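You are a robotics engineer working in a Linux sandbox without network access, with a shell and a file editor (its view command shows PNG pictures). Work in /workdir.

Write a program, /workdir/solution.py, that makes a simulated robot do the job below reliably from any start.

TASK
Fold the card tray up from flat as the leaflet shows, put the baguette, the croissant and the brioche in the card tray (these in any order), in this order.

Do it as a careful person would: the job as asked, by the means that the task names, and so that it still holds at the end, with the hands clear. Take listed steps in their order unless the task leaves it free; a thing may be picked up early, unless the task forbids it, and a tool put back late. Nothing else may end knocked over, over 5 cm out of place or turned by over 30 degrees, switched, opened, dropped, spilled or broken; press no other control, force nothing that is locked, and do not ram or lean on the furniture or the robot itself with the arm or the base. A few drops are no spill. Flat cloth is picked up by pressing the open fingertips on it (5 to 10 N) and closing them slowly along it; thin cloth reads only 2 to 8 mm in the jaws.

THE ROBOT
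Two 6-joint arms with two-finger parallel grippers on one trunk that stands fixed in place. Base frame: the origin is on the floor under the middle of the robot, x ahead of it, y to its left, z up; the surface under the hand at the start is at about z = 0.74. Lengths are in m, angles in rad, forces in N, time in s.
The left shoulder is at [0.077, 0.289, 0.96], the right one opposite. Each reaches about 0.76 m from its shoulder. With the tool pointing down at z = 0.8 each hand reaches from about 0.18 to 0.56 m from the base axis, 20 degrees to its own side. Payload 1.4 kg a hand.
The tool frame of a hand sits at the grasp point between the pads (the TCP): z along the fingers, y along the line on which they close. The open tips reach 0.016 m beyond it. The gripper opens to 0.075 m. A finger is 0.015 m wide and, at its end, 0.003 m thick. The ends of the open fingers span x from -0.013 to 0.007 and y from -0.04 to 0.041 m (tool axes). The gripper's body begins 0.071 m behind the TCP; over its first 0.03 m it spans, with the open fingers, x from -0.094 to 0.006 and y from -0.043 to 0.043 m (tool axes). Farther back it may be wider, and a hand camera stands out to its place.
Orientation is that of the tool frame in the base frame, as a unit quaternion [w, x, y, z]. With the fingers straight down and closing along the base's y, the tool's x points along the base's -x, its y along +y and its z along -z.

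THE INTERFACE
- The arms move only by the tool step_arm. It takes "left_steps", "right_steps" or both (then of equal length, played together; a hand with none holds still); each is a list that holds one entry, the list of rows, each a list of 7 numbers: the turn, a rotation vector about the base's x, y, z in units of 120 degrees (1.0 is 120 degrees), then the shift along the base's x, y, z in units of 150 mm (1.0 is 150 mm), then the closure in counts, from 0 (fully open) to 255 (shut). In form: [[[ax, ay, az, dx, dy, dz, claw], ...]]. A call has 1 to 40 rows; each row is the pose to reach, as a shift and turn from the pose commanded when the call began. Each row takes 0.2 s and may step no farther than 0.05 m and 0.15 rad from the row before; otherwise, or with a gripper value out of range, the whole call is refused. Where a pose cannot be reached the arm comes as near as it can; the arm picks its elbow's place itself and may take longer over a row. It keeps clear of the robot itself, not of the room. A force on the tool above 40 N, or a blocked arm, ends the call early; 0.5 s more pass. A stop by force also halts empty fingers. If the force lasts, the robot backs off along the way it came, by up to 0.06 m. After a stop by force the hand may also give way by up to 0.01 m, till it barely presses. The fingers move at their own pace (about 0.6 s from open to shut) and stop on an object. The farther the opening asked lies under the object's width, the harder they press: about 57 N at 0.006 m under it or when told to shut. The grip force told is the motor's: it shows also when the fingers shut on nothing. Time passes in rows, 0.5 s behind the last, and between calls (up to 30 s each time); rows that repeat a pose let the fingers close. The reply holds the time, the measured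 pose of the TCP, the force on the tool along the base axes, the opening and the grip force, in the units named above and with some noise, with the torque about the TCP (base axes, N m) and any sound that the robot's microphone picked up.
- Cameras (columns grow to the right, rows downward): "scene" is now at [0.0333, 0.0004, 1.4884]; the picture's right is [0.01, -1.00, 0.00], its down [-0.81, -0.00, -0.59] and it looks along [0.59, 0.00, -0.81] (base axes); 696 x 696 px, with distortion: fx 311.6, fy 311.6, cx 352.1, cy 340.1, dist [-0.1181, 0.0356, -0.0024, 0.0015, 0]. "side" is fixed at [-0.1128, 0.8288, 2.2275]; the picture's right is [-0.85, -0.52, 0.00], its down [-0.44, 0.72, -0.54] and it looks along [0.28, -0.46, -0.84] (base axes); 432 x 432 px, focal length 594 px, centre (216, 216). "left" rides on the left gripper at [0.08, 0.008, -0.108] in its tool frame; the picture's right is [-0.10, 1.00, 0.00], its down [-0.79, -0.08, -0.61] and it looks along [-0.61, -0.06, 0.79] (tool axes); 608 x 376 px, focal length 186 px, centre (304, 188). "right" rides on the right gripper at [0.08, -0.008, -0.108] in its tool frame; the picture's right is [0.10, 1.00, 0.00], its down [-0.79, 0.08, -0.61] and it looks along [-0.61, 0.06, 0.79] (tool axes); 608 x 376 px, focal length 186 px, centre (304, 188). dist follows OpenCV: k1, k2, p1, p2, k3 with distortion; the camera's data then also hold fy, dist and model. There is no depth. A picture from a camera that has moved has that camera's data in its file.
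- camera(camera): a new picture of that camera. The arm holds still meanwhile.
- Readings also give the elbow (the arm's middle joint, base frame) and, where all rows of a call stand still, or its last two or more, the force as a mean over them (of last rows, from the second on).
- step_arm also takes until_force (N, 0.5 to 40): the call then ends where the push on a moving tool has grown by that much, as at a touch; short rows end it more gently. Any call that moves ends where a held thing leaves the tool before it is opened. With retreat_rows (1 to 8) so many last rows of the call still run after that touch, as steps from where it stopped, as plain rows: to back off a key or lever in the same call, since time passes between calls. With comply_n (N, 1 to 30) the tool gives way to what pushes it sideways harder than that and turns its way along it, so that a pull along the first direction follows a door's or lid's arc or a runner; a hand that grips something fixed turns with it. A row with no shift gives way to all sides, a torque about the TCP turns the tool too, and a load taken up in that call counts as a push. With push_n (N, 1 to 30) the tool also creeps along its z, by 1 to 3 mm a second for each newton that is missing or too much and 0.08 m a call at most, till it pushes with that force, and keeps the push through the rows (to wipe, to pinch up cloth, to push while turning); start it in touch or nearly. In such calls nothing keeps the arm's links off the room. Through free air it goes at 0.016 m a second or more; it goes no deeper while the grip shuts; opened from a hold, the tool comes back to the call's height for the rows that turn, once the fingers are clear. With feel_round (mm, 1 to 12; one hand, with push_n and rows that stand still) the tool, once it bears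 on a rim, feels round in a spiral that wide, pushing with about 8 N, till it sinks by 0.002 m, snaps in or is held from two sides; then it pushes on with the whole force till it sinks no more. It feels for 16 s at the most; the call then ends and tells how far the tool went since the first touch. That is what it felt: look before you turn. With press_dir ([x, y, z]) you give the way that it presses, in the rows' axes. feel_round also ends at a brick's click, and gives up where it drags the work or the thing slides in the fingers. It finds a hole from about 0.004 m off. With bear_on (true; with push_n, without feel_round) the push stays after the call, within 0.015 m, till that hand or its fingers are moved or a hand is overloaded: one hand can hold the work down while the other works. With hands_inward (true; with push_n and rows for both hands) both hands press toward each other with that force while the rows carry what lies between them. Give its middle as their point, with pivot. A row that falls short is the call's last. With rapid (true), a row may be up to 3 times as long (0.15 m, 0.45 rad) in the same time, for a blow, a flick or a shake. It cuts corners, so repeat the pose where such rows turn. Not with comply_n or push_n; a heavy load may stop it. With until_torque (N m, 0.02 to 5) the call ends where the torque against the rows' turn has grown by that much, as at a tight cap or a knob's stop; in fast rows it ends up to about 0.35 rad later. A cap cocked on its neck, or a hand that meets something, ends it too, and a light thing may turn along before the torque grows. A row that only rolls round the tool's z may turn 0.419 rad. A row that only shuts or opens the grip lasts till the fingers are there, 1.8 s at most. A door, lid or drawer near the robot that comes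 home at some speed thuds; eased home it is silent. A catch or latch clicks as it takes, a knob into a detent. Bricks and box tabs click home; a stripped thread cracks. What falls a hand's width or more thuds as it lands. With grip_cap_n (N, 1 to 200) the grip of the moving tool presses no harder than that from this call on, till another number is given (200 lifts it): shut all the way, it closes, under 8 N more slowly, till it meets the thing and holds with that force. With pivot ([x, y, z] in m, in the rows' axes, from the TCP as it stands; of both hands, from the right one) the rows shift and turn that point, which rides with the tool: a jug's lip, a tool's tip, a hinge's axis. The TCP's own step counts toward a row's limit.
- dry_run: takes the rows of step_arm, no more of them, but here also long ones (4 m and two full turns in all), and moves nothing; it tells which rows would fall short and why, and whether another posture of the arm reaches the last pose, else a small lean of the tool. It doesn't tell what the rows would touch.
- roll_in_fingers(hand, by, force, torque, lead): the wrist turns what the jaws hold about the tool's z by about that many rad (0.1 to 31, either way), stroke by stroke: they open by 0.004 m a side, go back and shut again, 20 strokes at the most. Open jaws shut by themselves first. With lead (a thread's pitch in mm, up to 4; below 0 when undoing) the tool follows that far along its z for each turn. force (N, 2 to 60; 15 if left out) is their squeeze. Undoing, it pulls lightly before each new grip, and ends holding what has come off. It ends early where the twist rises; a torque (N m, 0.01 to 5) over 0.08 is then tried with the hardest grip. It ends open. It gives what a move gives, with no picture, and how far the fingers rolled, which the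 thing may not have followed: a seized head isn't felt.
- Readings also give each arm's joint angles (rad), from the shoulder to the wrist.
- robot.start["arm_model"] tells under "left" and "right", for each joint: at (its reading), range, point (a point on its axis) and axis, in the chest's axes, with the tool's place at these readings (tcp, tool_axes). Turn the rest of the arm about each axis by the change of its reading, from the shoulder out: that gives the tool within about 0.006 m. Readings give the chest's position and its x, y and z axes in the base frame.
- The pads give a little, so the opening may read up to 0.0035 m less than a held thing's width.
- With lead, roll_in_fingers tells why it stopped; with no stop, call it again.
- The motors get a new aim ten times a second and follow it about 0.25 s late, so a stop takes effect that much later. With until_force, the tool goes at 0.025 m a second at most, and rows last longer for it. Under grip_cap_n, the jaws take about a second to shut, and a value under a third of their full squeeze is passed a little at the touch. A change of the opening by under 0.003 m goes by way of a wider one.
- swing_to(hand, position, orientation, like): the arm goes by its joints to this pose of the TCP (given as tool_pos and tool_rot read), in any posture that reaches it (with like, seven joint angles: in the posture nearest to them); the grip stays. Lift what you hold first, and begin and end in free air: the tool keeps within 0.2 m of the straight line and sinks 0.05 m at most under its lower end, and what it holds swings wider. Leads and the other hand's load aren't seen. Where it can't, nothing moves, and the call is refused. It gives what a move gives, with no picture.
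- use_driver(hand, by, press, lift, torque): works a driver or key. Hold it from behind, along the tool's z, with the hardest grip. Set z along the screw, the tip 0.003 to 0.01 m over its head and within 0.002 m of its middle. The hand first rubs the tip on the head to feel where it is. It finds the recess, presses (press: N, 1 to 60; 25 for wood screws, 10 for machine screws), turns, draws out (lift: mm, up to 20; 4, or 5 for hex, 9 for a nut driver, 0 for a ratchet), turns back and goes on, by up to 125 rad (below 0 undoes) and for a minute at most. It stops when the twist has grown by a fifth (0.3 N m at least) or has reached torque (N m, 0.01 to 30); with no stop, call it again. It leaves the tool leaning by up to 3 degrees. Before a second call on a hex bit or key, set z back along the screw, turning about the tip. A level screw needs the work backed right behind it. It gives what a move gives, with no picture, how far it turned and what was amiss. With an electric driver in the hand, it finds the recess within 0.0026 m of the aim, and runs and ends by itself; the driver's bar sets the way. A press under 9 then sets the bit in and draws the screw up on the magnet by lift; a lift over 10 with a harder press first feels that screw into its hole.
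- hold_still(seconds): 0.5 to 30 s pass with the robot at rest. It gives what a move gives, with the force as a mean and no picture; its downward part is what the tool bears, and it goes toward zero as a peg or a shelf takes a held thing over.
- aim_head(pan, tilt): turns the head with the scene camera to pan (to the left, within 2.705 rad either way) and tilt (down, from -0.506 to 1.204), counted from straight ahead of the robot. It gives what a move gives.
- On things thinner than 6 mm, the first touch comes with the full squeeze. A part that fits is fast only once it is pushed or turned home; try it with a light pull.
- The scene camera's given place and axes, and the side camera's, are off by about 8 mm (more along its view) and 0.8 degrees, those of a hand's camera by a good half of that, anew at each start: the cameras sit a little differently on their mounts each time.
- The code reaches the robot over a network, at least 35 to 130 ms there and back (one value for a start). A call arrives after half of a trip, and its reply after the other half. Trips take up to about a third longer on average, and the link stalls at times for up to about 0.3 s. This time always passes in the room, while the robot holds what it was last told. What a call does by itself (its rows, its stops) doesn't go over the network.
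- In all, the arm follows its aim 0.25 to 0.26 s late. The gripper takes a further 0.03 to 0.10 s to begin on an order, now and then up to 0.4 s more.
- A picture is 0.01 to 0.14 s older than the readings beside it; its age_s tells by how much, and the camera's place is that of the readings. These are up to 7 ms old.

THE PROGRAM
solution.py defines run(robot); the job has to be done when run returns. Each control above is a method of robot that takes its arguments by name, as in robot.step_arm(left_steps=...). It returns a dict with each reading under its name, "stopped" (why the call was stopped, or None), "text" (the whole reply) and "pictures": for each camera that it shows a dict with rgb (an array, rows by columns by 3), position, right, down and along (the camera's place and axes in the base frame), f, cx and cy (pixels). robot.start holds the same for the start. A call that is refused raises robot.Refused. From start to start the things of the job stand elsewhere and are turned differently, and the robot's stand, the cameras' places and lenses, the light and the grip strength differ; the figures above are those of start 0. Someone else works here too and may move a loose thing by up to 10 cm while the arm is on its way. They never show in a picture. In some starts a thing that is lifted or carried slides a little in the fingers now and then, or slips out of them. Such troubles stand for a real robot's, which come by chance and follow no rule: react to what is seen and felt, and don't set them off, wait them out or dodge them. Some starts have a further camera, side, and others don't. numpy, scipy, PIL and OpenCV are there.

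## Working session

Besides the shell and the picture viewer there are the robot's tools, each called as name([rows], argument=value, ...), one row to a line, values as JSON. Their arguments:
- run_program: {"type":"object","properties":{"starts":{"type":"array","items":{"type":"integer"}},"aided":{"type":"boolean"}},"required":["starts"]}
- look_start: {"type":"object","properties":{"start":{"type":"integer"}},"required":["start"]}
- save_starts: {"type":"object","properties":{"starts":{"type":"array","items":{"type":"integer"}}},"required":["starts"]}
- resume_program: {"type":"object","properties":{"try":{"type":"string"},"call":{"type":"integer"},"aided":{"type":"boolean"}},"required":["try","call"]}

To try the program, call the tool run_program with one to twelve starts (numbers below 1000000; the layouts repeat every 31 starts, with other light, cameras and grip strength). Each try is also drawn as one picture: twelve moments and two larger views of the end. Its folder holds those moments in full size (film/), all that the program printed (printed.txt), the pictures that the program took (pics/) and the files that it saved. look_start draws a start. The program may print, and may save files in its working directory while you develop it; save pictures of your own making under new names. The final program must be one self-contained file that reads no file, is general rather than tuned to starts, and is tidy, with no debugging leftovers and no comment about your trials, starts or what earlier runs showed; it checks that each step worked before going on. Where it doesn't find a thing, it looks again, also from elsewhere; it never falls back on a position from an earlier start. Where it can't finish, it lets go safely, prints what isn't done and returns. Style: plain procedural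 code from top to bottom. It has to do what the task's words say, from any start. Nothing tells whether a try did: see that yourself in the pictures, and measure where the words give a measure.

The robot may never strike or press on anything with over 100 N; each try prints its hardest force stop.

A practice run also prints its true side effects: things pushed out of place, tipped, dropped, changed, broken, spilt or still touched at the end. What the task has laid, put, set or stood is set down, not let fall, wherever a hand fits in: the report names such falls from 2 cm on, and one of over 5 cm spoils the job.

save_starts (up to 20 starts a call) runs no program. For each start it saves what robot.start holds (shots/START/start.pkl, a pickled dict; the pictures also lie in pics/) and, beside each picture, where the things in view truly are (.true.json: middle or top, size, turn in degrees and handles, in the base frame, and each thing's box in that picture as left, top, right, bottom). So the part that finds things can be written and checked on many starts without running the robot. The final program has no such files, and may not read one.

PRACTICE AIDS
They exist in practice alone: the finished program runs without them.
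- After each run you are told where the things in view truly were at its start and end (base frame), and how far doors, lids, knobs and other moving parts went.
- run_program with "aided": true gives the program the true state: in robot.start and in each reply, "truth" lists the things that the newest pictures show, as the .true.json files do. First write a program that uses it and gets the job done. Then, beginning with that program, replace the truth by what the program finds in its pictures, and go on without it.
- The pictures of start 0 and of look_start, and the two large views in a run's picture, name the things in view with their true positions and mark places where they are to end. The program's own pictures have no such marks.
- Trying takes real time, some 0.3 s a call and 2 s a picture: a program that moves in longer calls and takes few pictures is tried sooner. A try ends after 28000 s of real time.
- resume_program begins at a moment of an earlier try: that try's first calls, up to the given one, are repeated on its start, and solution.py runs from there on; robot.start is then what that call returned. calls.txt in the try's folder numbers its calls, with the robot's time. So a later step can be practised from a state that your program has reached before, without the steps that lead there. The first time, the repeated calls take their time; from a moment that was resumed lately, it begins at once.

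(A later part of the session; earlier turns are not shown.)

```bash
cd /workdir; cat src/c_fold.py
```

```text
# ---------------------------------------------------------------- holding and shifting the tray

def brushes(hand, p, R):
    """Whether the gripper's body would touch the table, the bread or a panel that stands up."""
    (origin, T), hull = S.frame[hand], p + HULL @ R.T
    v, u, z = ((hull - origin) @ T).T
    hit = (z < 0.012) | (z < 0.07) & (abs(turned(hull[:, :2] - S.board[0], -S.board[1])) < BOARD[2]).all(1)
    for k in (1, -1):
        if ('wall', k) in S.standing:
            hit |= (abs(k * v - 0.092) < 0.02) & (abs(u) < 0.2) & (z < 0.055)
        if ('ears', k) in S.standing:
            hit |= (abs(k * u - 0.108) < 0.018) & (abs(v) < 0.1) & (z < 0.055)
    return hit.any()


def holds(hand, places, push):
    """Options for pressing the tray down at one of the places (cost, place)."""
    options = []
    for (cost, place), lean, pitch in product(places, (15, 25, 35, 45, 53), (0, 15, 30)):
        place, R = A([*place, 0.001]), pointing(hand, lean, pitch)
        p, axes, _, force = on_tray(hand, place, R, push=push)
        joints = inverse(hand, p, axes)[0]
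        share = min(1, STRAIN / np.linalg.norm(forward(hand, joints + wind_up(hand, joints, force))[0] - p))
        options.append((cost + abs(lean - 30) / 100 + pitch / 60 + 3 * (1 - share), (place, R, share * A(push)),
                        [target(p, axes, push=share * force), on_tray(hand, place + 0.055 * UP, R)]))
    return options


def hold(hand, place, R, push):
    travel(hand, [on_tray(hand, place + [-0.02, SIDE[hand] * 0.04, 0.11], R, 255)])
    go(hand, [on_tray(hand, place + [-0.005, SIDE[hand] * 0.005, 0.06], R)])
    locate(hand)
    go(hand, [on_tray(hand, place + 0.008 * UP, R, 255)])
    go(hand, [on_tray(hand, place, R, push=-2 * UP)], least=3)
    go(hand, [on_tray(hand, place, R, push=push[2] * UP)])
    go(hand, [target(measured(hand)[0], S.goal[hand][1], None, S.frame[hand][1] @ push)], gain=0)
    log('hold', where(hand), S.last[hand + '_wrist_force'])


def lift_off(hands):
    """Takes the push off the tips where they stand, then raises them."""
    for hand in hands:
        S.goal[hand] = measured(hand)[0], S.goal[hand][1]
    play({h: [target(*S.goal[h], push=-3 * UP), target(S.goal[h][0] + 0.012 * UP, S.goal[h][1])] for h in hands}, least=3)
    play({h: [target(S.goal[h][0] + 0.05 * UP, S.goal[h][1])] for h in hands})


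def aside(hand):
    (p, R), origin, side = S.goal[hand], S.frame[hand][0], SIDE[hand]
    y = side * max(side * origin[1] + 0.22, 0.06)
    if side * (p[1] - y) < -0.01:
        travel(hand, [target([*p[:2], max(p[2], 0.87)], R), target([min(origin[0], 0.36), y, 0.88], R)])
    elif p[2] < 0.86:
        travel(hand, [target([*p[:2], 0.88], R)])


def drag(way, turn):
    """Slides the tray over the table under the fingertips."""
    def options(hand, places):
        (origin, T), found = S.frame[hand], []
        for (cost, place), lean, pitch in product(places, (15, 30, 45), (10, 25, 40)):
            place, R = A([*place, 0.001]), pointing(hand, lean, pitch)
            tips = origin + T @ place + 0.08 * UP, origin + T @ place, origin + way + rz(turn) @ T @ place + 0.06 * UP
            found.append((cost + (lean + pitch) / 60, (place, T.T @ R), [target(tip - R @ TIP, R) for tip in tips]))
        return found

    def places(side):
        across = (0.14, 0.18) if S.angle['outer', side] < 3 else (0.06,)
        return [(-v * 5 + u, (v, side * u)) for u in across for v in (0, -0.05)]

    try:
        grips = dict(zip(('right', 'left'), plan('left', options('right', places(-1)), options('left', places(1)))))
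    except Trouble:
        alone = [option for option in options('left', [(0, (0, 0))]) if shapes('left', option[2]) is not None]
        if not alone:
            raise
        grips, turn = {'left': min(alone, key=lambda option: option[0])[1]}, 0
        aside('right')
    for hand, (place, R) in grips.items():
        aside(hand)
    for hand, (place, R) in grips.items():
        travel(hand, [on_tray(hand, place + 0.11 * UP, R, 255), on_tray(hand, place + 0.08 * UP, R)])
        locate(hand)
    play({hand: [on_tray(hand, place + 0.008 * UP, R, 255)] for hand, (place, R) in grips.items()})
    play({hand: [on_tray(hand, place, R, push=-6 * UP)] for hand, (place, R) in grips.items()}, ramp=1)
    paths, tips = {hand: [] for hand in grips}, {hand: tip_on_tray(hand) for hand in grips}
    for hand in grips:
        origin, T = S.frame[hand]
        for t in np.linspace(0, 1, 4 + int(np.linalg.norm(way) / 0.008 + abs(turn) / 3)):
            S.frame[hand] = origin + t * way, rz(t * turn) @ T
            move = way + (rz(turn * (t + 0.5)) - rz(turn * (t - 0.5))) @ T @ tips[hand]
            pull = S.frame[hand][1].T @ move * 4.5 / max(np.linalg.norm(move), 0.004)
            paths[hand].append(on_tray(hand, tips[hand], T.T @ rz(-t * turn) @ T @ grips[hand][1], push=pull - 6 * UP))
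    play(paths, ramp=1.5)
    lift_off(grips)
    survey()


def room_to_board(middle, yaw):
    """The gap between the bread board and the tray, were that to lie so."""
    board = np.float32(S.board[0] + turned(BOARD, S.board[1]))
    tray = cv2.convexHull(np.float32(middle + turned(np.vstack([footprint({}), [0, -0.225]]), yaw)))[:, 0]
    return min(-cv2.pointPolygonTest(one, corner.tolist(), True) for one, other in ((board, tray), (tray, board)) for corner in other)


def shift(x, slack, room):
    """Lays the tray square at this distance, as near to the middle as leaves room to the board."""
    for _ in range(4):
        middle, yaw = S.tray[0][:2], yaw_of(S.tray[1])
        passing = min(0.008, room_to_board(middle, yaw))
        goal = next((goal for y in np.arange(0.11 + 1.5 * max(0.36 - x, 0), 0.5, 0.005) for goal in [A([x, y])] if room_to_board(goal, 0) > room
                     and all(room_to_board(middle + t * (goal - middle), (1 - t) * yaw) >= passing for t in (0.25, 0.5, 0.75))),
                    A([x, middle[1]]))
        log('shift', goal, goal - middle, -yaw); ang()
        if abs(x - middle[0]) < slack and -0.008 < middle[1] - goal[1] < 0.02 and abs(yaw) < 3:
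            return
        drag(np.r_[goal - middle, 0], -yaw)


def first_look():
    """Sets the head camera right by what the left hand sees from close by."""
    travel('left', [on_tray('left', A([0, 0, z]), S.tray[1].T @ pointing('left', 15, 10), 0) for z in (0.13, 0.07)])
    locate('left')
    S.bias = (S.frame['left'][0] - S.tray[0]) * [1, 1, 0]
    S.frame['right'] = S.tray = S.tray[0] + S.bias, S.tray[1]
    S.edge, S.board = S.edge + S.bias[0], (S.board[0] + S.bias[:2], S.board[1])
    log('bias', S.bias, S.edge)


# ---------------------------------------------------------------- folding

WIDE = 0.07


def stroke(hand, axis, side, crease, sideways, R, pad=False):
    """Helpers for working at a crease, in terms of the way out from it and the height.

    They place the back of the inner finger or, with pad, the pad of the outer one.
    """
    out = np.eye(3)[axis] * side
    base = out * crease + np.eye(3)[1 - axis] * sideways
    inward = -np.sign(out @ R[:, 1])

    def point(width):
        return TIP + [0, inward * (-width / 2 if pad else width / 2 + 0.0025), 0]

    def aim(d, z, push_out=0, push_up=0, width=WIDE * pad, axes=R):
        return on_tray(hand, base + d * out + z * UP, axes, claw_for(width), push_out * out + push_up * UP, point(width))

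    def tip():
        place = tip_on_tray(hand, point(max(opening(hand), 0))) - base
        return A([place @ out, place[2]])

    def correct(d, z):
        origin, T = S.frame[hand]
        S.frame[hand] = origin + T @ (d * out + z * UP), T

    def st(tag): F=felt(hand); log('  ',tag,np.round(tip()*1000,1),A([F@out,F[2]]).round(1),round(opening(hand)*1000,1),angs())  #D
    S.st=st  #D
    return aim, tip, correct


def feel_table(hand, aim, tip, correct, d, floor=-0.001):
    go(hand, [aim(d, floor + 0.007), aim(d, floor, 0, -4)], least=3, ramp=0.8)
    S.st('down')  #D
    correct(0, np.clip(tip()[1] - floor, -0.007, 0.007))


def meet_edge(hand, aim, tip, d, z, press):
    """Brings the tip sideways against a panel's edge; whether it met the edge there."""
    go(hand, [aim(d + 0.014, z + 0.006)], least=3)
    go(hand, [aim(d + 0.01, z + 0.002, 0, -press / 2), aim(d + 0.005, z, -press / 2, -press),
              aim(d, z, -2.5 - press / 2, -press)], ramp=0.6, least=2)
    S.st('meet')  #D
    go(hand, [aim(d, z, -6 - press / 2, -press)], ramp=1.2)
    S.st('push')  #D
    return abs(tip()[0] - d) < 0.009


# Lifting a flat wall by friction: its angle, the push toward its crease and the pull upward.
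RISE = (1, -8, -0.5), (3, -9.5, 1.5), (7, -11, 3.5), (13, -11.5, 4.5), (20, -11.5, 4.5), (27, -11.5, 4.5)


def tip_up_wall(aim, tip, correct, floor):
    """Lifts a flat wall a little way, so that its edge stays off the table. The tip gets down to the floor."""
    feel_table('left', aim, tip, correct, HEIGHT + 0.01, floor)
    for attempt in range(8):
        if meet_edge('left', aim, tip, HEIGHT, floor, 1 + attempt % 4):
            correct(0.7 * (tip()[0] - HEIGHT), 0)
            go('left', [aim(*(HEIGHT * polar(angle) + [0, floor]), *push) for angle, *push in RISE + ((35, -10.5, 3),)], ramp=6)
        S.st('tipped')  #D
        d, z = tip()
        go('left', [aim(d, z, -2, 0), aim(d + 0.012, 0.045), aim(HEIGHT + 0.014, 0.04)])
        if d > 0.022 and z > 0.014 + floor:
            return
    raise Trouble('a long wall does not come off the table')


def raise_wall(aim, tip, correct, start):
    """Pushes a wall's edge toward its crease, so that friction holds it, and carries it up."""
    below = A([0, 0.01])

    def edge(angle, push_out, push_up):
        return aim(*(HEIGHT * polar(angle) - below), push_out, push_up)

    def carry(angle, extra):
        push = np.interp(angle, [25, 35, 55], [11.5, 10.5, 8])
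        return edge(angle, -push, extra + max((7.5 - push * polar(angle)[1]) / polar(angle)[0], -1))

    for attempt in range(4):
        d, z = HEIGHT * polar(start) - below
        if meet_edge('left', aim, tip, d, z + 0.001, 1):
            correct(0.7 * (tip()[0] - d), 0)
            go('left', [edge(start + angle, *push) for angle, *push in RISE if start + angle < 40])
            extra, last = 0, 0
            for _ in range(9):
                S.st('up')  #D
                angle = bearing(*(tip() + below))
                if np.linalg.norm(tip() + below) < HEIGHT - 0.012 or angle > 100 and last < 35:
                    break
                if angle > 55:
                    return
                extra, last = extra + (angle < last + 5), angle
                go('left', [carry(angle + 6, extra), carry(angle + 12, extra)])
        go('left', [aim(tip()[0], 0.06), aim(HEIGHT + 0.014, 0.06)])
    raise Trouble('a long wall does not come up')


def crease_wall(aim, tip):
    """Presses a wall far over and holds it there, so that it springs back to upright.

    The inner finger stays close ahead of the wall's edge, which keeps the outer one from sliding to the crease.
    """
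    def face(angle, push, width):
        return aim(*(0.033 * polar(angle)), *(push * polar(angle + 97)), width)

    go('left', [aim(0.008, 0.031, -5.5, -1, 0.04), aim(0, 0.031, -4.5, -1, 0.04)], least=2)
    S.st('stand')  #D
    go('left', [face(105, 4.5, 0.022)], least=3)
    push, last = 4.5, 0
    for _ in range(12):
        S.st(round(push))  #D
        angle = bearing(*tip())
        push, last = push + 3.5 * (angle < last + 6), angle
        if push > 20 or angle > 153:
            break
        go('left', [face(min(angle + 16, 150), push, 0.011)], ramp=1.5, least=2)
    keep(S.robot.hold_still(seconds=6))
    S.st('held')  #D
    go('left', [face(140, 4, 0.011), face(130, 2.5, 0.025), face(110, 1, 0.025), aim(0.018, 0.03, width=0.04),
                aim(0.018, 0.075, width=0.04)])


def fold_wall(a):
    S.standing.add(('wall', a))
    work = []
    for lean, u in product((10, 20, 25), (0.09, 0.07, 0.05, 0.03, 0.01)):
        R = pointing('left', lean, 1.5 - 4.5 * a, 90)
        aim = stroke('left', 0, a, WALL, u, R, pad=True)[0]
        work.append((u * 10 + abs(lean - 20) / 100, (u, R), [aim(*step) for step in (
            (0.055, 0.05), (0.06, 0), (0.04, 0.01, -11, 4), (0.018, 0.03, -8, 0), (0, 0.031, -5, 0, 0.04),
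            (-0.028, 0.017, -7, -15, 0.011))]))
    places = [(-u * 10 + v * 5, (-a * v, u)) for u in (0.01, -0.01, -0.03, -0.05, -0.07) for v in (0.015, 0.035)
              if S.tray[0][0] - a * v > S.edge + 0.012]
    grip, (u, R) = plan('left', holds('right', places, (a * 5, 0, -19)), work)
    aside('left')
    hold('right', *grip)
    aim, tip, correct = stroke('left', 0, a, WALL, u, R, pad=True)
    travel('left', [on_tray('left', A([a * 0.06, 0.17, 0.09]), R, claw_for(WIDE))])
    locate('left')
    travel('left', [aim(0.05, 0.075)])
    start = S.angle['wall', a]
    if start < 12:
        tip_up_wall(aim, tip, correct, -0.006 if S.tray[0][0] + a * (WALL + HEIGHT) < S.edge else -0.001)
        start = 14
    raise_wall(aim, tip, correct, start)
    crease_wall(aim, tip)
    S.angle['wall', a] = 85
    aside('left')
    lift_off(['right'])


def fold_ears(hand):
    """Sweeps the two ears at one end far round, so that they spring back to lie along the end.

    The first push is low and far out, or the wall would tip in and jam the ear on the flap.
    """
    b = SIDE[hand]

    def sweep(a, angle, poses, z=None, push=0):
        (c, s), done = polar(angle), np.interp(angle, [35, 125], [0, 1])
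        radius, z = 0.07 - 0.012 * done, z or np.interp(angle, [-5, 40], [0.008, 0.018])
        return on_tray(hand, A([a * (WALL + 0.003 - radius * s), b * (EAR + radius * c), z]),
                       pointing(hand, *(poses[0] + done * (poses[1] - poses[0]))), 255, push * A([-a * c, -b * s, 0]))

    def options(a):
        last = list(product((0, 15, 30), (0, 10, 20), (0, 45)))
        if a > 0:
            pairs = [((lean + 20 - pitch) / 60 + yaw / 100, A([(lean, pitch, yaw)] * 2)) for lean, pitch, yaw in last]
        else:
            pairs = [((lean + pitch) / 60 + yaw / 100 + (15 - first) / 15, A([(lean, first, 90), (lean, pitch, yaw)]))
                     for lean, pitch, yaw in last for first in (15, 8, 0)]
        return [(cost, poses, [sweep(a, angle, poses, z) for angle, z in ((-42, 0.08), (-42, 0), (35, 0), (80, 0), (145, 0))]) for cost, poses in pairs]

    sides = [a for a in (1, -1) if S.angle['ear', a, b] < 70]
    grip, *chosen = plan(hand, holds(OTHER[hand], [(abs(u - 0.03) * 8, (0, -b * u)) for u in (0, 0.03, 0.06)], (0, 0, -9)), *map(options, sides))
    log(chosen)
    aside(hand)
    hold(OTHER[hand], *grip)
    for a, poses in zip(sides, chosen):
        travel(hand, [on_tray(hand, A([a * 0.04, b * 0.17, 0.09]), pointing(hand, *poses[1]), 255)])
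        locate(hand)
        go(hand, [sweep(a, -42, poses, 0.08), sweep(a, -42, poses)])
        log('   ear', where(hand), angs())
        go(hand, [sweep(a, angle, poses, push=0.5) for angle in range(-30, 31, 15)])
        log('   ear', where(hand), angs())
        go(hand, [sweep(a, angle, poses, push=0.5) for angle in range(45, 146, 10)])
        log('   ear', where(hand), angs())
        go(hand, [sweep(a, angle, poses[[1, 1]]) for angle in (130, 110, 85, 65)] + [sweep(a, 65, poses[[1, 1]], 0.08)])
        S.angle['ear', a, b] = 85
    S.standing.add(('ears', b))
    aside(hand)
    lift_off([OTHER[hand]])
    locate(OTHER[hand]); ang()


def kink_flap(hand, aim, tip, correct):
    """Pushes the flap's edge toward its creases till the inner wall buckles up, and lets it go again."""
    feel_table(hand, aim, tip, correct, FLAP + 0.012)
    for attempt in range(6):
        meet_edge(hand, aim, tip, FLAP, -0.001, 3 + attempt % 3)
        go(hand, [aim(*step) for step in ((FLAP, -0.001, -9, -2), (FLAP, 0.001, -9, 0), (0.091, 0.005, -9, 1), (0.089, 0.012, -9.5, 2),
                                          (0.086, 0.02, -9, 1), (0.081, 0.028, -8, 0), (0.072, 0.036, -6, -1), (0.064, 0.04, -4, -1))], ramp=4)
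        S.st('rise')
        held = tip()[0] > 0.052
        go(hand, [aim(tip()[0], 0.055), aim(FLAP + 0.018, 0.055), aim(FLAP + 0.018, 0.008)])
        S.st('free')
        if held:
            return
    raise Trouble('an end does not come up')


# The inner fingertip's way over an end: out from the crease, height and opening in mm, and the tool's lean.
ROLL = [(89, 2, 0, 15), (83, 10, 0, 15), (76, 22, 0, 15), (66, 36, 0, 15), (50, 49, 0, 15), (32, 59, 8, 15),
        (11, 62, 20, 15), (-7, 58, 32, 15), (-20, 51, 44, 15), (-26, 42, 55, 15), (-29, 31, 55, 15),
        (-28, 23, 55, 15), (-30, 17, 46, 12), (-30, 14, 38, 8), (-28, 13, 31, 4), (-24, 13, 25, 0)]


def roll_flap(hand, aim, tip, pitch, path):
    """Rolls the flap over the ears, pushing the harder the farther the tip stays behind; whether it got down."""
    push = A([-2.0, 0])
    for d, z, width, lean in A(path) * [0.001, 0.001, 0.001, 1]:
        go(hand, [aim(d, z, *push, width, pointing(hand, lean, pitch))], least=2)
        S.st((round(d * 1000), round(z * 1000)))  #D
        if tip()[1] > z + 0.02:
            return False
        push = np.clip(push + ([d, z] - tip()) * [100, 200], -4.5, 4.5)
    return True


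def pinch_end(hand, aim, tip):
    """Squeezes the inner wall against the outer one and strokes it down into the slots."""
    for z in (0.013, 0.006, 0.003):
        if opening(hand) < 0.024:
            go(hand, [aim(-0.023, z, 0, -2, 0.025)], least=4)
        p, R, _, _ = aim(-0.0095, z, 0, 0, 0.009)
        go(hand, [target(p, R, 255)], least=5)
        S.st('shut')  #D
        if opening(hand) < 0.008:
            break
    p = measured(hand)[0]
    go(hand, [target(p, R, 255, -3 * UP)], least=3, grip_cap_n=10)
    S.st('eased')  #D
    go(hand, [target(p - 0.005 * UP, R, 255, -22 * UP)], least=4)
    S.st('pressed')  #D
    p = measured(hand)[0]
    go(hand, [target(p, R, 255, -3 * UP)], least=3)
    go(hand, [target(p, R, claw_for(0.025))], least=3, grip_cap_n=200)
    S.st('open')  #D


def fold_end(hand):
    b = SIDE[hand]
    work = []
    for pitch in (0, 10, 20, 30):
        aim = stroke(hand, 1, b, END, 0.005, pointing(hand, 0, pitch))[0]
        work.append((pitch / 40, pitch, [aim(0.11, 0.05), aim(0, 0.06, -3, 0, 0.03, pointing(hand, 15, pitch)),
                     aim(-0.033, 0.04, 0, -5, 0.055, pointing(hand, 15, pitch)), aim(-0.009, 0.01, 0, 0, 0.005)]))
    grip, pitch = plan(hand, holds(OTHER[hand], [(abs(u - 0.02) * 8, (0, -b * u)) for u in (0, 0.02, 0.04, 0.06)], (0, b * 4, -18)), work)
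    aim, tip, correct = stroke(hand, 1, b, END, 0.005, pointing(hand, 0, pitch))
    aside(hand)
    hold(OTHER[hand], *grip)
    travel(hand, [aim(0.1, 0.11), aim(0.1, 0.05)])
    locate(hand)
    S.clicks = 0
    if S.angle['outer', b] < 20:
        kink_flap(hand, aim, tip, correct)
    go(hand, [aim(FLAP + 0.01, 0.003, axes=pointing(hand, 15, pitch))])
    if roll_flap(hand, aim, tip, pitch, ROLL):
        pinch_end(hand, aim, tip)
    else: dump('flap',hand,picture(hand))  #D
    go(hand, [target(S.goal[hand][0] + 0.075 * UP, S.goal[hand][1])])
    S.st('up')  #D
    dump('flap',hand,picture(hand))  #D
    aside(hand)
    lift_off([OTHER[hand]])
    if S.clicks < 2:
        aside(OTHER[hand])
        R = pointing(hand, 0, 0, 90)
        ridge = A([0, b * 0.1085, 0.045])
        travel(hand, [on_tray(hand, ridge + 0.05 * UP, R, 60)])
        go(hand, [on_tray(hand, ridge + 0.005 * UP, R)], least=3)
        go(hand, [on_tray(hand, ridge, R, push=-14 * UP)], ramp=2)
        log('ridge', where(hand), angs())  #D
        lift_off([hand])
    log('CLICKS', S.clicks); ang()  #D
    S.angle.update({(name, b): 90 for name in ('outer', 'top', 'inner')})


def begin(robot):
    S.robot, S.standing, S.bias, S.head_turned = robot, set(), np.zeros(3), False
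    S.aim, S.goal, S.push, S.wound, S.claw, S.eye = {}, {}, {}, {}, {}, {}
    S.clicks = 0
    S.offset = {hand: np.zeros(3) for hand in SIDE}
    S.tilt = {hand: np.eye(3) for hand in SIDE}
    S.angle = {crease[0]: 0 for _, creases in PANELS.values() for crease in creases}
    keep(robot.start)
    for hand in SIDE:
        settle(hand, *measured(hand))
        S.claw[hand] = claw_for(opening(hand))


def run(robot):
    try: main(robot)
    except Trouble as e: print('TROUBLE',e); log('TROUBLE',e)
    finally: flush()
```

```bash
cd /workdir; cat src/b_see.py src/b_loc.py
```

```text
# ---------------------------------------------------------------- the tray's shape

# Creases: long walls at v = WALL, ears at u = EAR, end walls at u = END, their tops and inner walls beyond.
WALL, EAR, END, TOP, INNER = 0.0885, 0.1084, 0.1108, 0.1548, 0.1597
HEIGHT, FLAP = 0.0442, 0.0918


def outline(corners, a=1, b=1):
    """Points 4 mm apart round a panel of the flat blank."""
    corners = A(corners) * [a, b]
    sides = [np.linspace(p, q, int(np.linalg.norm(q - p) / 0.004) + 1, endpoint=False)
             for p, q in zip(corners, np.roll(corners, -1, 0))]
    return np.insert(np.vstack(sides), 2, 0.001, axis=1)


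def oblong(v0, v1, u0, u1):
    return [(v0, u0), (v1, u0), (v1, u1), (v0, u1)]


def make_panels():
    """Each panel's outline and its creases (name, axis, side, place), from the outermost to the base."""
    ear = [(0.091, EAR), (0.1311, EAR), (0.1271, 0.168), (0.114, 0.1933), (0.095, 0.1933), (0.091, 0.189)]
    panels = {'base': (outline(oblong(-WALL, WALL, -END, END)), [])}
    for a, b in product((1, -1), repeat=2):
        wall, outer, top = (('wall', a), 0, a, WALL), (('outer', b), 1, b, END), (('top', b), 1, b, TOP)
        panels['slot', a, b] = outline(oblong(0.029, 0.066, 0.1043, 0.1083), a, b), []
        panels['wall', a] = outline(oblong(WALL, WALL + HEIGHT, -EAR, EAR), a), [wall]
        panels['ear', a, b] = outline(ear, a, b), [(('ear', a, b), 1, b, EAR), wall]
        panels['outer', b] = outline(oblong(-0.0895, 0.0895, END, TOP), 1, b), [outer]
        panels['top', b] = outline(oblong(-0.0875, 0.0875, TOP, INNER), 1, b), [top, outer]
        panels['inner', b] = (outline([(-0.087, INNER), (0.087, INNER), (0.0839, 0.2026), (-0.0839, 0.2026)], 1, b),
                              [(('inner', b), 1, b, INNER), top, outer])
    return dict(sorted(panels.items(), key=lambda item: len(item[1][1])))


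PANELS = make_panels()


def folded(name, angles):
    points, creases = PANELS[name][0].copy(), PANELS[name][1]
    for crease, axis, side, place in creases:
        (c, s), out, z = polar(angles.get(crease, 0)), side * points[:, axis] - place, points[:, 2]
        points[:, axis], points[:, 2] = side * (place + c * out - s * z), s * out + c * z
    return points


# ---------------------------------------------------------------- seeing

def camera_pose(c):
    U, _, V = np.linalg.svd(A([c['right'], c['down'], c['along']], float))
    return U @ V, A(c['position'], float)


def project(c, points, pose=None):
    R, t = pose or camera_pose(c)
    X = (A(points) - t) @ R.T
    depth = np.maximum(X[..., 2], 1e-3)
    x, y = np.clip(X[..., 0] / depth, -3, 3), np.clip(X[..., 1] / depth, -3, 3)
    if 'dist' in c:
        k1, k2, p1, p2, k3 = c['dist']
        r2 = x * x + y * y
        g = 1 + r2 * (k1 + r2 * (k2 + r2 * k3))
        x, y = x * g + 2 * p1 * x * y + p2 * (r2 + 2 * x * x), y * g + p1 * (r2 + 2 * y * y) + 2 * p2 * x * y
    return np.stack([c['cx'] + c['f'] * x, c['cy'] + c.get('fy', c['f']) * y], -1)


def sample(image, at, outside=0):
    return map_coordinates(image, [at[..., 1], at[..., 0]], order=1, cval=outside)


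def silhouette(c, pose, angles, border=0):
    """Where the tray should look white. Its outside does not: it takes on the colour of the table."""
    mask, faces = np.zeros(A(c['rgb'].shape[:2]) + 2 * border, np.uint8), []
    for name in PANELS:
        points = folded(name, angles)
        middle = points.mean(0)
        normal = np.cross(points[0] - middle, points[len(points) // 4] - middle)
        steep = abs(normal[2]) < 0.7 * np.linalg.norm(normal)
        outside = steep and (normal[:2] @ middle[:2]) * (normal @ (pose[1] - middle)) > 0
        faces.append((steep / np.linalg.norm(pose[1] - middle), points, int(name[0] != 'slot' and not outside)))
    for _, points, white in sorted(faces, key=lambda face: face[0]):
        cv2.fillPoly(mask, [np.int32((project(c, points, pose) + border) * 16)], white, shift=4)
    return mask.astype(np.float32)


def white_of(rgb, mask):
    inside = rgb[mask > 0].astype(np.float32)
    if len(inside) < 200:
        raise Trouble('the tray is not in view')
    return np.median(inside[inside[:, 2] >= np.percentile(inside[:, 2], 70)], 0)


def warmth(tint):
    return (tint[..., 0] - tint[..., 2]) / (tint[..., 0] + tint[..., 2] + 0.05)


def materials(rgb, white):
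    """How much each pixel looks like card and like wood, and a level that steps from the one to the other."""
    tint = rgb / white
    wood = np.clip((warmth(tint) - 0.07) / 0.08, 0, 1)
    return (1 - wood) * np.clip((tint[..., 2] - 0.3) / 0.15, 0, 1), wood, tint[..., 2] - 0.45 * tint[..., 0]


def slide(c, pose, angles, evidence, reach):
    """The camera's pose, turned so that the tray's silhouette covers the most card and the least wood."""
    mask = cv2.resize(silhouette(c, pose, angles, reach), None, fx=0.5, fy=0.5, interpolation=cv2.INTER_AREA)
    score = cv2.matchTemplate(mask, cv2.resize(evidence, None, fx=0.5, fy=0.5), cv2.TM_CCORR)
    shift = 2 * A(cv2.minMaxLoc(score)[3]) - reach
    return turn_of(A([shift[1], -shift[0], 0]) / c['f'] * 0.8) @ pose[0], pose[1]


def edges(c, pose, angles, wood, level, reach):
    """For the outline points on the silhouette: which they are, where the edge is seen, and its normal."""
    mask = silhouette(c, pose, angles)
    shape = [folded(name, angles) for name in PANELS]
    points, ahead = np.vstack(shape), np.vstack([np.roll(part, -1, 0) for part in shape])
    at, way = project(c, points, pose), project(c, ahead, pose) - project(c, points, pose)
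    way /= np.linalg.norm(way, axis=1, keepdims=True) + 1e-9
    normal = way[:, ::-1] * [1, -1]
    side = np.round(sample(mask, at - 2 * normal, np.nan) - sample(mask, at + 2 * normal, np.nan))
    index = np.nonzero((abs(side) == 1) & ((points - pose[1]) @ pose[0][2] > 0.03))[0]
    at, way, normal = at[index], way[index], normal[index] * side[index, None]
    steps = np.arange(-reach - 1.5, reach + 1.6, 0.5)
    line = at[:, None] + steps[:, None] * normal[:, None]
    profile = sum(sample(level, line + k * way[:, None], np.nan) for k in (-1, 0, 1)) / 3
    drop = np.nan_to_num(profile[:, :-4] - profile[:, 4:]) * (sample(wood, line + normal[:, None])[:, 4:] > 0.4)
    rows, best = np.arange(len(index)), np.clip(drop.argmax(1), 1, drop.shape[1] - 2)
    a, b, d = (drop[rows, best + k] for k in (-1, 0, 1))
    offset = steps[best + 2] + 0.25 * np.clip((a - d) / np.minimum(a - 2 * b + d, -1e-6), -2, 2)
    good = b > 0.08
    return index[good], (at + offset[:, None] * normal)[good], normal[good]


def fit_tray(c, pose, pivot, spread, reach):
    """The camera's pose in the tray frame and the creases' angles, or None.

    The camera may turn about the pivot and shift by about spread.
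    """
    card, wood, level = materials(c['rgb'], white_of(c['rgb'], silhouette(c, pose, S.angle)))
    loose = [name for name, angle in S.angle.items() if name[0] in ('wall', 'ear') and 0 < abs(angle) != 90]

    def guess(x):
        Q = turn_of(x[:3])
        return (pose[0] @ Q.T, pivot + Q @ (pose[1] - pivot) + x[3:6]), {
            **S.angle, **{name: S.angle[name] + change for name, change in zip(loose, x[6:])}}

    def misses(x):
        view, bent = guess(x)
        points = np.vstack([folded(name, bent) for name in PANELS])[index]
        return np.sum((project(c, points, view) - seen) * normal, 1)

    def cost(x):
        miss = misses(x) / softness
        return np.r_[np.sign(miss) * np.sqrt(np.log1p(miss ** 2)), x / scale]

    scale = np.r_[spread, [5] * len(loose)]
    x, view = np.zeros(len(scale)), slide(c, pose, S.angle, np.float32(0.4 * card - wood), reach)
    for width, softness in ((10, 5), (10, 1.7), (7, 1.2), (4, 0.7), (2.5, 0.5)):
        index, seen, normal = edges(c, view, guess(x)[1], wood, level, width)
        x = least_squares(cost, x, x_scale=scale, max_nfev=12).x
        view = guess(x)[0]
    mask = cv2.erode(silhouette(c, *guess(x)), np.ones((5, 5)))
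    log('   fit',(abs(misses(x)) < 1).sum(),len(index),round(float((mask * wood).sum() / (mask * card).sum()),3),np.degrees(x[:3]).round(1),(x[3:6]*1000).round(1),x[6:].round())  #D
    S.dbg=guess(x),seen  #D
    if (abs(misses(x)) < 1).sum() < (120 if 'dist' in c else 40) or (mask * wood).sum() > 0.06 * (mask * card).sum():
        return None
    return guess(x)


def apex(rgb, guess):
    """The pixel at the end of a dark finger that points up in the picture."""
    x, y = int(guess[0]) - 25, int(guess[1]) - 25
    patch = cv2.resize(rgb[y:y + 55, x:x + 50].max(2).astype(np.float32), None, fx=6, fy=6, interpolation=cv2.INTER_CUBIC)
    dark = patch < (np.percentile(patch[-40:], 10) + np.percentile(patch[:90], 50)) / 2
    labels = cv2.connectedComponents(dark.astype(np.uint8))[1]
    rows, columns = np.nonzero(labels == np.bincount(labels[-3], dark[-3]).argmax())
    return A([x, y]) + (A([columns[rows < rows.min() + 9].mean(), rows.min()]) + 0.5) / 6 - 0.5


def calibrate(hand):
    """Finds where the camera sits on the hand from the open fingertips in its pictures."""
    (p, R), shots = S.goal[hand], []
    for offset in (0.014, -0.014, 0):
        go(hand, [target(p + [0, offset, 0], R, 0)], least=3)
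        shots.append(picture(hand))
    c, brightest = shots[-1], np.max([shot['rgb'] for shot in shots], 0)
    (p, R), (axes, place) = measured(hand), camera_pose(c)
    axes, place = axes @ R, R.T @ (place - p)
    tips = A([[0.006, side * (opening(hand) / 2 + 0.002), 0.016] for side in (-1, 1)])
    seen = A([apex(brightest, guess) for guess in project(c, tips, (axes, place))])
    shift = least_squares(lambda x: (project(c, tips, (axes, place + x)) - seen).ravel(), np.zeros(3), x_scale=0.001).x
    log('calib', hand, shift)
    S.eye[hand] = axes, place + shift * (np.linalg.norm(shift) < 0.012)
    return c


def eye_pose(hand):
    """The hand camera's pose in the tray frame."""
    (axes, place), R = S.eye[hand], axes_on_tray(hand)
    return axes @ R.T, tip_on_tray(hand) + R @ (place - TIP)


def covered(hand, places):
    """The share of these places of the tray frame at which the hand's camera sees card."""
    c, pose = picture(hand), eye_pose(hand)
    dump('covered', hand, c)
    card = materials(c['rgb'], white_of(c['rgb'], silhouette(c, pose, S.angle)))[0]
    log('  covered', sample(card, project(c, places, pose)).round(1))
    return sample(card, project(c, places, pose)).mean()


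def locate(hand):
    """Finds, with the hand's camera, where the tray lies by this hand's readings and how they tilt the tool."""
    c, spread = (picture(hand), [0.005] * 6) if hand in S.eye else (calibrate(hand), [0.04] * 3 + [0.01] * 3)
    dump('locate', hand, c)  #D
    fit = fit_tray(c, eye_pose(hand), tip_on_tray(hand), spread, 40)
    if fit is None:
        raise Trouble('the tray is not where it was')
    view = fit[0]
    (p, R), (axes, place), T = measured(hand), S.eye[hand], S.frame[hand][1]
    true = view[0].T @ axes
    S.tilt[hand] = R @ (T @ true).T
    S.frame[hand] = p + R @ TIP - T @ (view[1] + true @ (TIP - place)), T
    log('  locate', hand, S.frame[hand][0], np.degrees(vector_of(S.tilt[hand])).round(1))  #D


# ---------------------------------------------------------------- the table from the head camera

TABLE, CELL, CORNER, CELLS = 0.74, 0.0025, A([1.0, 0.8]), (360, 600)
BOARD = A(oblong(-0.12, 0.12, -0.105, 0.105))


def spot(cell):
    return CORNER - A(cell) * CELL


def top_view(c, z):
    """The picture laid on the level z: rows run toward the robot, columns to its right."""
    places = spot(np.moveaxis(np.indices(CELLS), 0, -1))
    pixels = project(c, np.insert(places, 2, z, axis=2)).astype(np.float32)
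    return cv2.remap(c['rgb'], pixels[..., 0], pixels[..., 1], cv2.INTER_LINEAR).astype(np.float32)


def turned(polygon, yaw):
    return polygon @ rz(yaw)[:2, :2].T


def disk(radius):
    return cv2.getStructuringElement(cv2.MORPH_ELLIPSE, (2 * radius + 1, 2 * radius + 1))


def footprint(angles):
    """The tray's outline from above when it is folded by these angles."""
    return cv2.convexHull(np.float32(np.vstack([folded(name, angles)[:, :2] for name in PANELS])))[:, 0]


def search(value, polygon, yaws, rim):
    """Score, place and turn at which the value just inside the polygon most exceeds that just outside."""
    half, best = int(np.linalg.norm(polygon, axis=1).max() / CELL) + rim + 2, (-np.inf,)
    for yaw in yaws:
        inside = np.zeros((2 * half + 1, 2 * half + 1), np.uint8)
        cv2.fillPoly(inside, [np.int32((half - turned(polygon, yaw)[:, ::-1] / CELL) * 16)], 1, shift=4)
        inner, outer = inside - cv2.erode(inside, disk(rim)), cv2.dilate(inside, disk(rim)) - inside
        score = cv2.filter2D(value, -1, inner / inner.sum() - outer / outer.sum(), borderType=cv2.BORDER_REPLICATE)
        if score.max() > best[0]:
            best = float(score.max()), spot(np.unravel_index(score.argmax(), CELLS)), yaw
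    return best


def find_shape(value, polygon):
    yaw = search(value, polygon, range(-90, 90, 6), 5)[2]
    return search(value, polygon, range(yaw - 5, yaw + 6), 3)


def park(hand):
    p, R = S.goal[hand]
    place = A([0.2, SIDE[hand] * 0.5, 0.92])
    if np.linalg.norm(p - place) > 0.01:
        travel(hand, [target([*p[:2], max(p[2], 0.88)], R), target(place, rz(SIDE[hand] * 30) @ DOWN)])


def survey():
    """Finds the tray, the table's front edge and the bread board, with both hands out of the way."""
    for hand in SIDE:
        park(hand)
    for pan, tilt in ((0, 0), (0.25, 0.1), (-0.25, -0.1), (0, 0.2)):
        if pan or tilt or S.head_turned:
            keep(S.robot.aim_head(pan=pan, tilt=0.94 + tilt))
            S.head_turned = bool(pan or tilt)
        c = picture('scene')
        dump('scene', None, c)
        c['position'] = A(c['position']) + S.bias
        top, (axes, place) = top_view(c, TABLE), camera_pose(c)
        pale = np.clip(np.log((top[..., 2] + 8) / (np.median(top[100:280, 150:450, 2]) + 8)), 0, 0.7)
        _, origin, yaw = find_shape(pale, footprint(S.angle))
        origin, T = np.r_[origin, TABLE], rz(yaw)
        fit = fit_tray(c, (axes @ T, T.T @ (place - origin)), np.zeros(3), [0.002, 0.002, 0.1, 0.03, 0.03, 0.008], 16)
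        if fit is not None:
            break
    else:
        raise Trouble('the tray is not to be seen')
    view, bent = fit
    log('walls', round(bent['wall', -1]), round(bent['wall', 1]))  #D
    T = axes.T @ view[0]
    origin = place - T @ view[1]
    c['position'] += UP * (TABLE + 0.001 - origin[2])
    S.tray = np.r_[origin[:2], TABLE + 0.001], rz(yaw_of(T))
    S.frame = {hand: S.tray for hand in SIDE}
    S.white = white_of(c['rgb'], silhouette(c, view, S.angle))
    wood = np.clip(warmth(top_view(c, TABLE) / S.white), 0, 0.3)[:, 170:470]
    S.edge = spot([np.sort(wood[220:-4] - wood[224:], 1)[:, 120:280].mean(1).argmax() + 221.5, 0])[0]
    top = top_view(c, TABLE + 0.012)
    red = np.log(top[..., 0] + 5)
    dark = np.clip(np.median(red[warmth(top / S.white) > 0.3]) - red, 0.1, 0.6)
    S.board = find_shape(np.float32(dark * (1 + (warmth(top / S.white) > 0.03))), BOARD)[1:]
    log('survey', S.tray[0], round(yaw_of(T), 1), 'edge', round(S.edge, 3), 'board', S.board); ang()
    return c
```

```bash
cd /workdir; cat src/dbg.py src/m_a.py src/m_r.py; cat last.sh mk.sh; ls runs | tail -30
```

```text
import pickle
np.set_printoptions(precision=4,suppress=True,linewidth=200)
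TRUTH={}; DUMP=[]
LOG=[]
def log(*a):
    if not str(a[0]).startswith('   crease'): LOG.append(' '.join(map(str,a)))
CALLS=[0]
def note(r):
    CALLS[0]+=1
    for t in r.get('truth',[]): TRUTH[t['name']]=t
    std=('t:','left_','right_','chest','head pan','stops so far','left joints allow','right joints allow')
    x=[l[:160] for l in r.get('text','').split('\n') if l and not l.startswith(std)]
    if x and 'left_tool_pos' in r and not r.get('pictures'): log('  NOTE',*x)
def now(n): return TRUTH.get('card tray '+n,{}).get('now',np.nan)
SH={'front wall':'F','back wall':'B','right front ear':'RFe','right back ear':'RBe','left front ear':'LFe','left back ear':'LBe','right outer wall':'Ro','right wall top':'Rt','right inner wall':'Ri','left outer wall':'Lo','left wall top':'Lt','left inner wall':'Li'}
def ang(tag=''):
    T=TRUTH; t=T.get('card tray')
    if t: log('    #%d'%(CALLS[0]-1),tag,'tray',t['centre'],t['yaw'],'tilt',t['tilt'],' '.join(f"{v}={T['card tray '+k]['now']:.0f}" for k,v in SH.items() if 'card tray '+k in T and abs(T['card tray '+k]['now'])>0.5))
def angs():
    T=TRUTH; t=T.get('card tray')
    return t and ' '.join(f"{v}={T['card tray '+k]['now']:.0f}" for k,v in SH.items() if 'card tray '+k in T and abs(T['card tray '+k]['now']-S.__dict__.setdefault('said',{}).get(k,0))>1.2 and not S.said.update({k:T['card tray '+k]['now']}))
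def true_angles(T):
    g=lambda n:T.get('card tray '+n,{}).get('now',0); r={}
    for a,an in((1,'back'),(-1,'front')):
        r['wall',a]=g(an+' wall')
        for b,bn in((1,'left'),(-1,'right')):
            r['ear',a,b]=g(f'{bn} {an} ear'); r['outer',b]=g(bn+' outer wall'); r['top',b]=g(bn+' wall top'); r['inner',b]=g(bn+' inner wall')
    return r
def trayframe():
    t=TRUTH['card tray']; return A(t['centre']),rz((t['yaw']+180)%180-90)
def where(h,at=TIP): return np.round(tip_on_tray(h,at)*1000,1)
def dump(tag,h,c):
    DUMP.append(dict(tag=tag,hand=h,pic=c,meas={a:measured(a) for a in SIDE},eye=dict(S.eye),frame=dict(getattr(S,'frame',{})),truth=dict(TRUTH),angles=dict(S.angle)))
def flush(): pickle.dump(DUMP,open('dump.pkl','wb')); open('log.txt','w').write('\n'.join(LOG)+'\n')

def resume(robot):
    begin(robot)
    for h in SIDE: swing(h, measured(h)[0]+0.01*UP, measured(h)[1])
    dump('scene',None,picture('scene'))
    S.edge=0.2; S.board=(A([2,2.]),0)
    S.angle=true_angles(TRUTH); S.tray=trayframe(); S.frame={h:S.tray for h in SIDE}
    S.standing={('wall',a) for a in (1,-1) if S.angle['wall',a]>30}|{('ears',b) for b in (1,-1) if S.angle['ear',1,b]>30}
    ang('resumed')
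def main(robot):
    begin(robot)
    for hand in SIDE: swing(hand, A([0.2, SIDE[hand] * 0.5, 0.92]), rz(SIDE[hand] * 30) @ DOWN)
    survey(); first_look()
    x = max(0.388, S.edge + 0.045)
    shift(0.367 if 0.225 < S.edge < 0.28 else x, 0.007, 0.018)
    fold_wall(-1); survey(); shift(x, 0.012, 0.018); fold_wall(1); survey(); fold_ears('left'); survey(); fold_ears('right'); survey(); fold_end('right'); survey(); fold_end('left'); survey()
import re
def main(robot):
    begin(robot)
    swing('right', A([0.2, -0.5, 0.92]), rz(-30) @ DOWN)
    for lean,pitch,yaw in ((20,0,90),(0,0,90),(30,0,90),(20,-10,90),(20,10,90),(0,0,-90),(-15,0,-90)):
      line=''
      for y in (0.11,0.15,0.19,0.23,0.27,0.33,0.39):
        R=pointing('left',lean,pitch,yaw)
        try: swing('left',A([0.29,y,0.86]),R)
        except Exception as e: line+=' ----/----'; continue
        p0,R0=S.aim['left']; res=[]
        for z in (0.732,0.80):
            rows=[[0,0,0,*((A([x,y,z])-R@TIP-p0)/.15).tolist(),255] for x in (0.28,0.14)]
            t=robot.dry_run(left_steps=[rows])['text']; m=re.search(r'row (\d): ([^;]*); short by ([\d.]+)',t)
            res.append('ok  ' if not m else '%s%3.0f'%('b' if 'body' in m[2] else 'r',1000*((0.14 if m[1]=='2' else 0.28)+float(m[3]))))
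        line+=' '+'/'.join(res)
      log(lean,pitch,yaw,line)
#!/bin/sh
ls -d /workdir/runs/* | tail -${1:-1}
#!/bin/sh
cd /workdir; cat "$@" > solution.py; python3 -m py_compile solution.py
041_start1
042_start1
043_start1
044_start1
044_start20
044_start8
045_start1
045_start20
045_start8
046_start1
047_start1
048_start1
049_start1
050_start1
051_start1
052_start1
053_start1
054_start1
055_start1
056_start1
057_start1
057_start20
057_start24
057_start8
057_start9
058_start20
059_start20
060_start20
060_start24
060_start9
```

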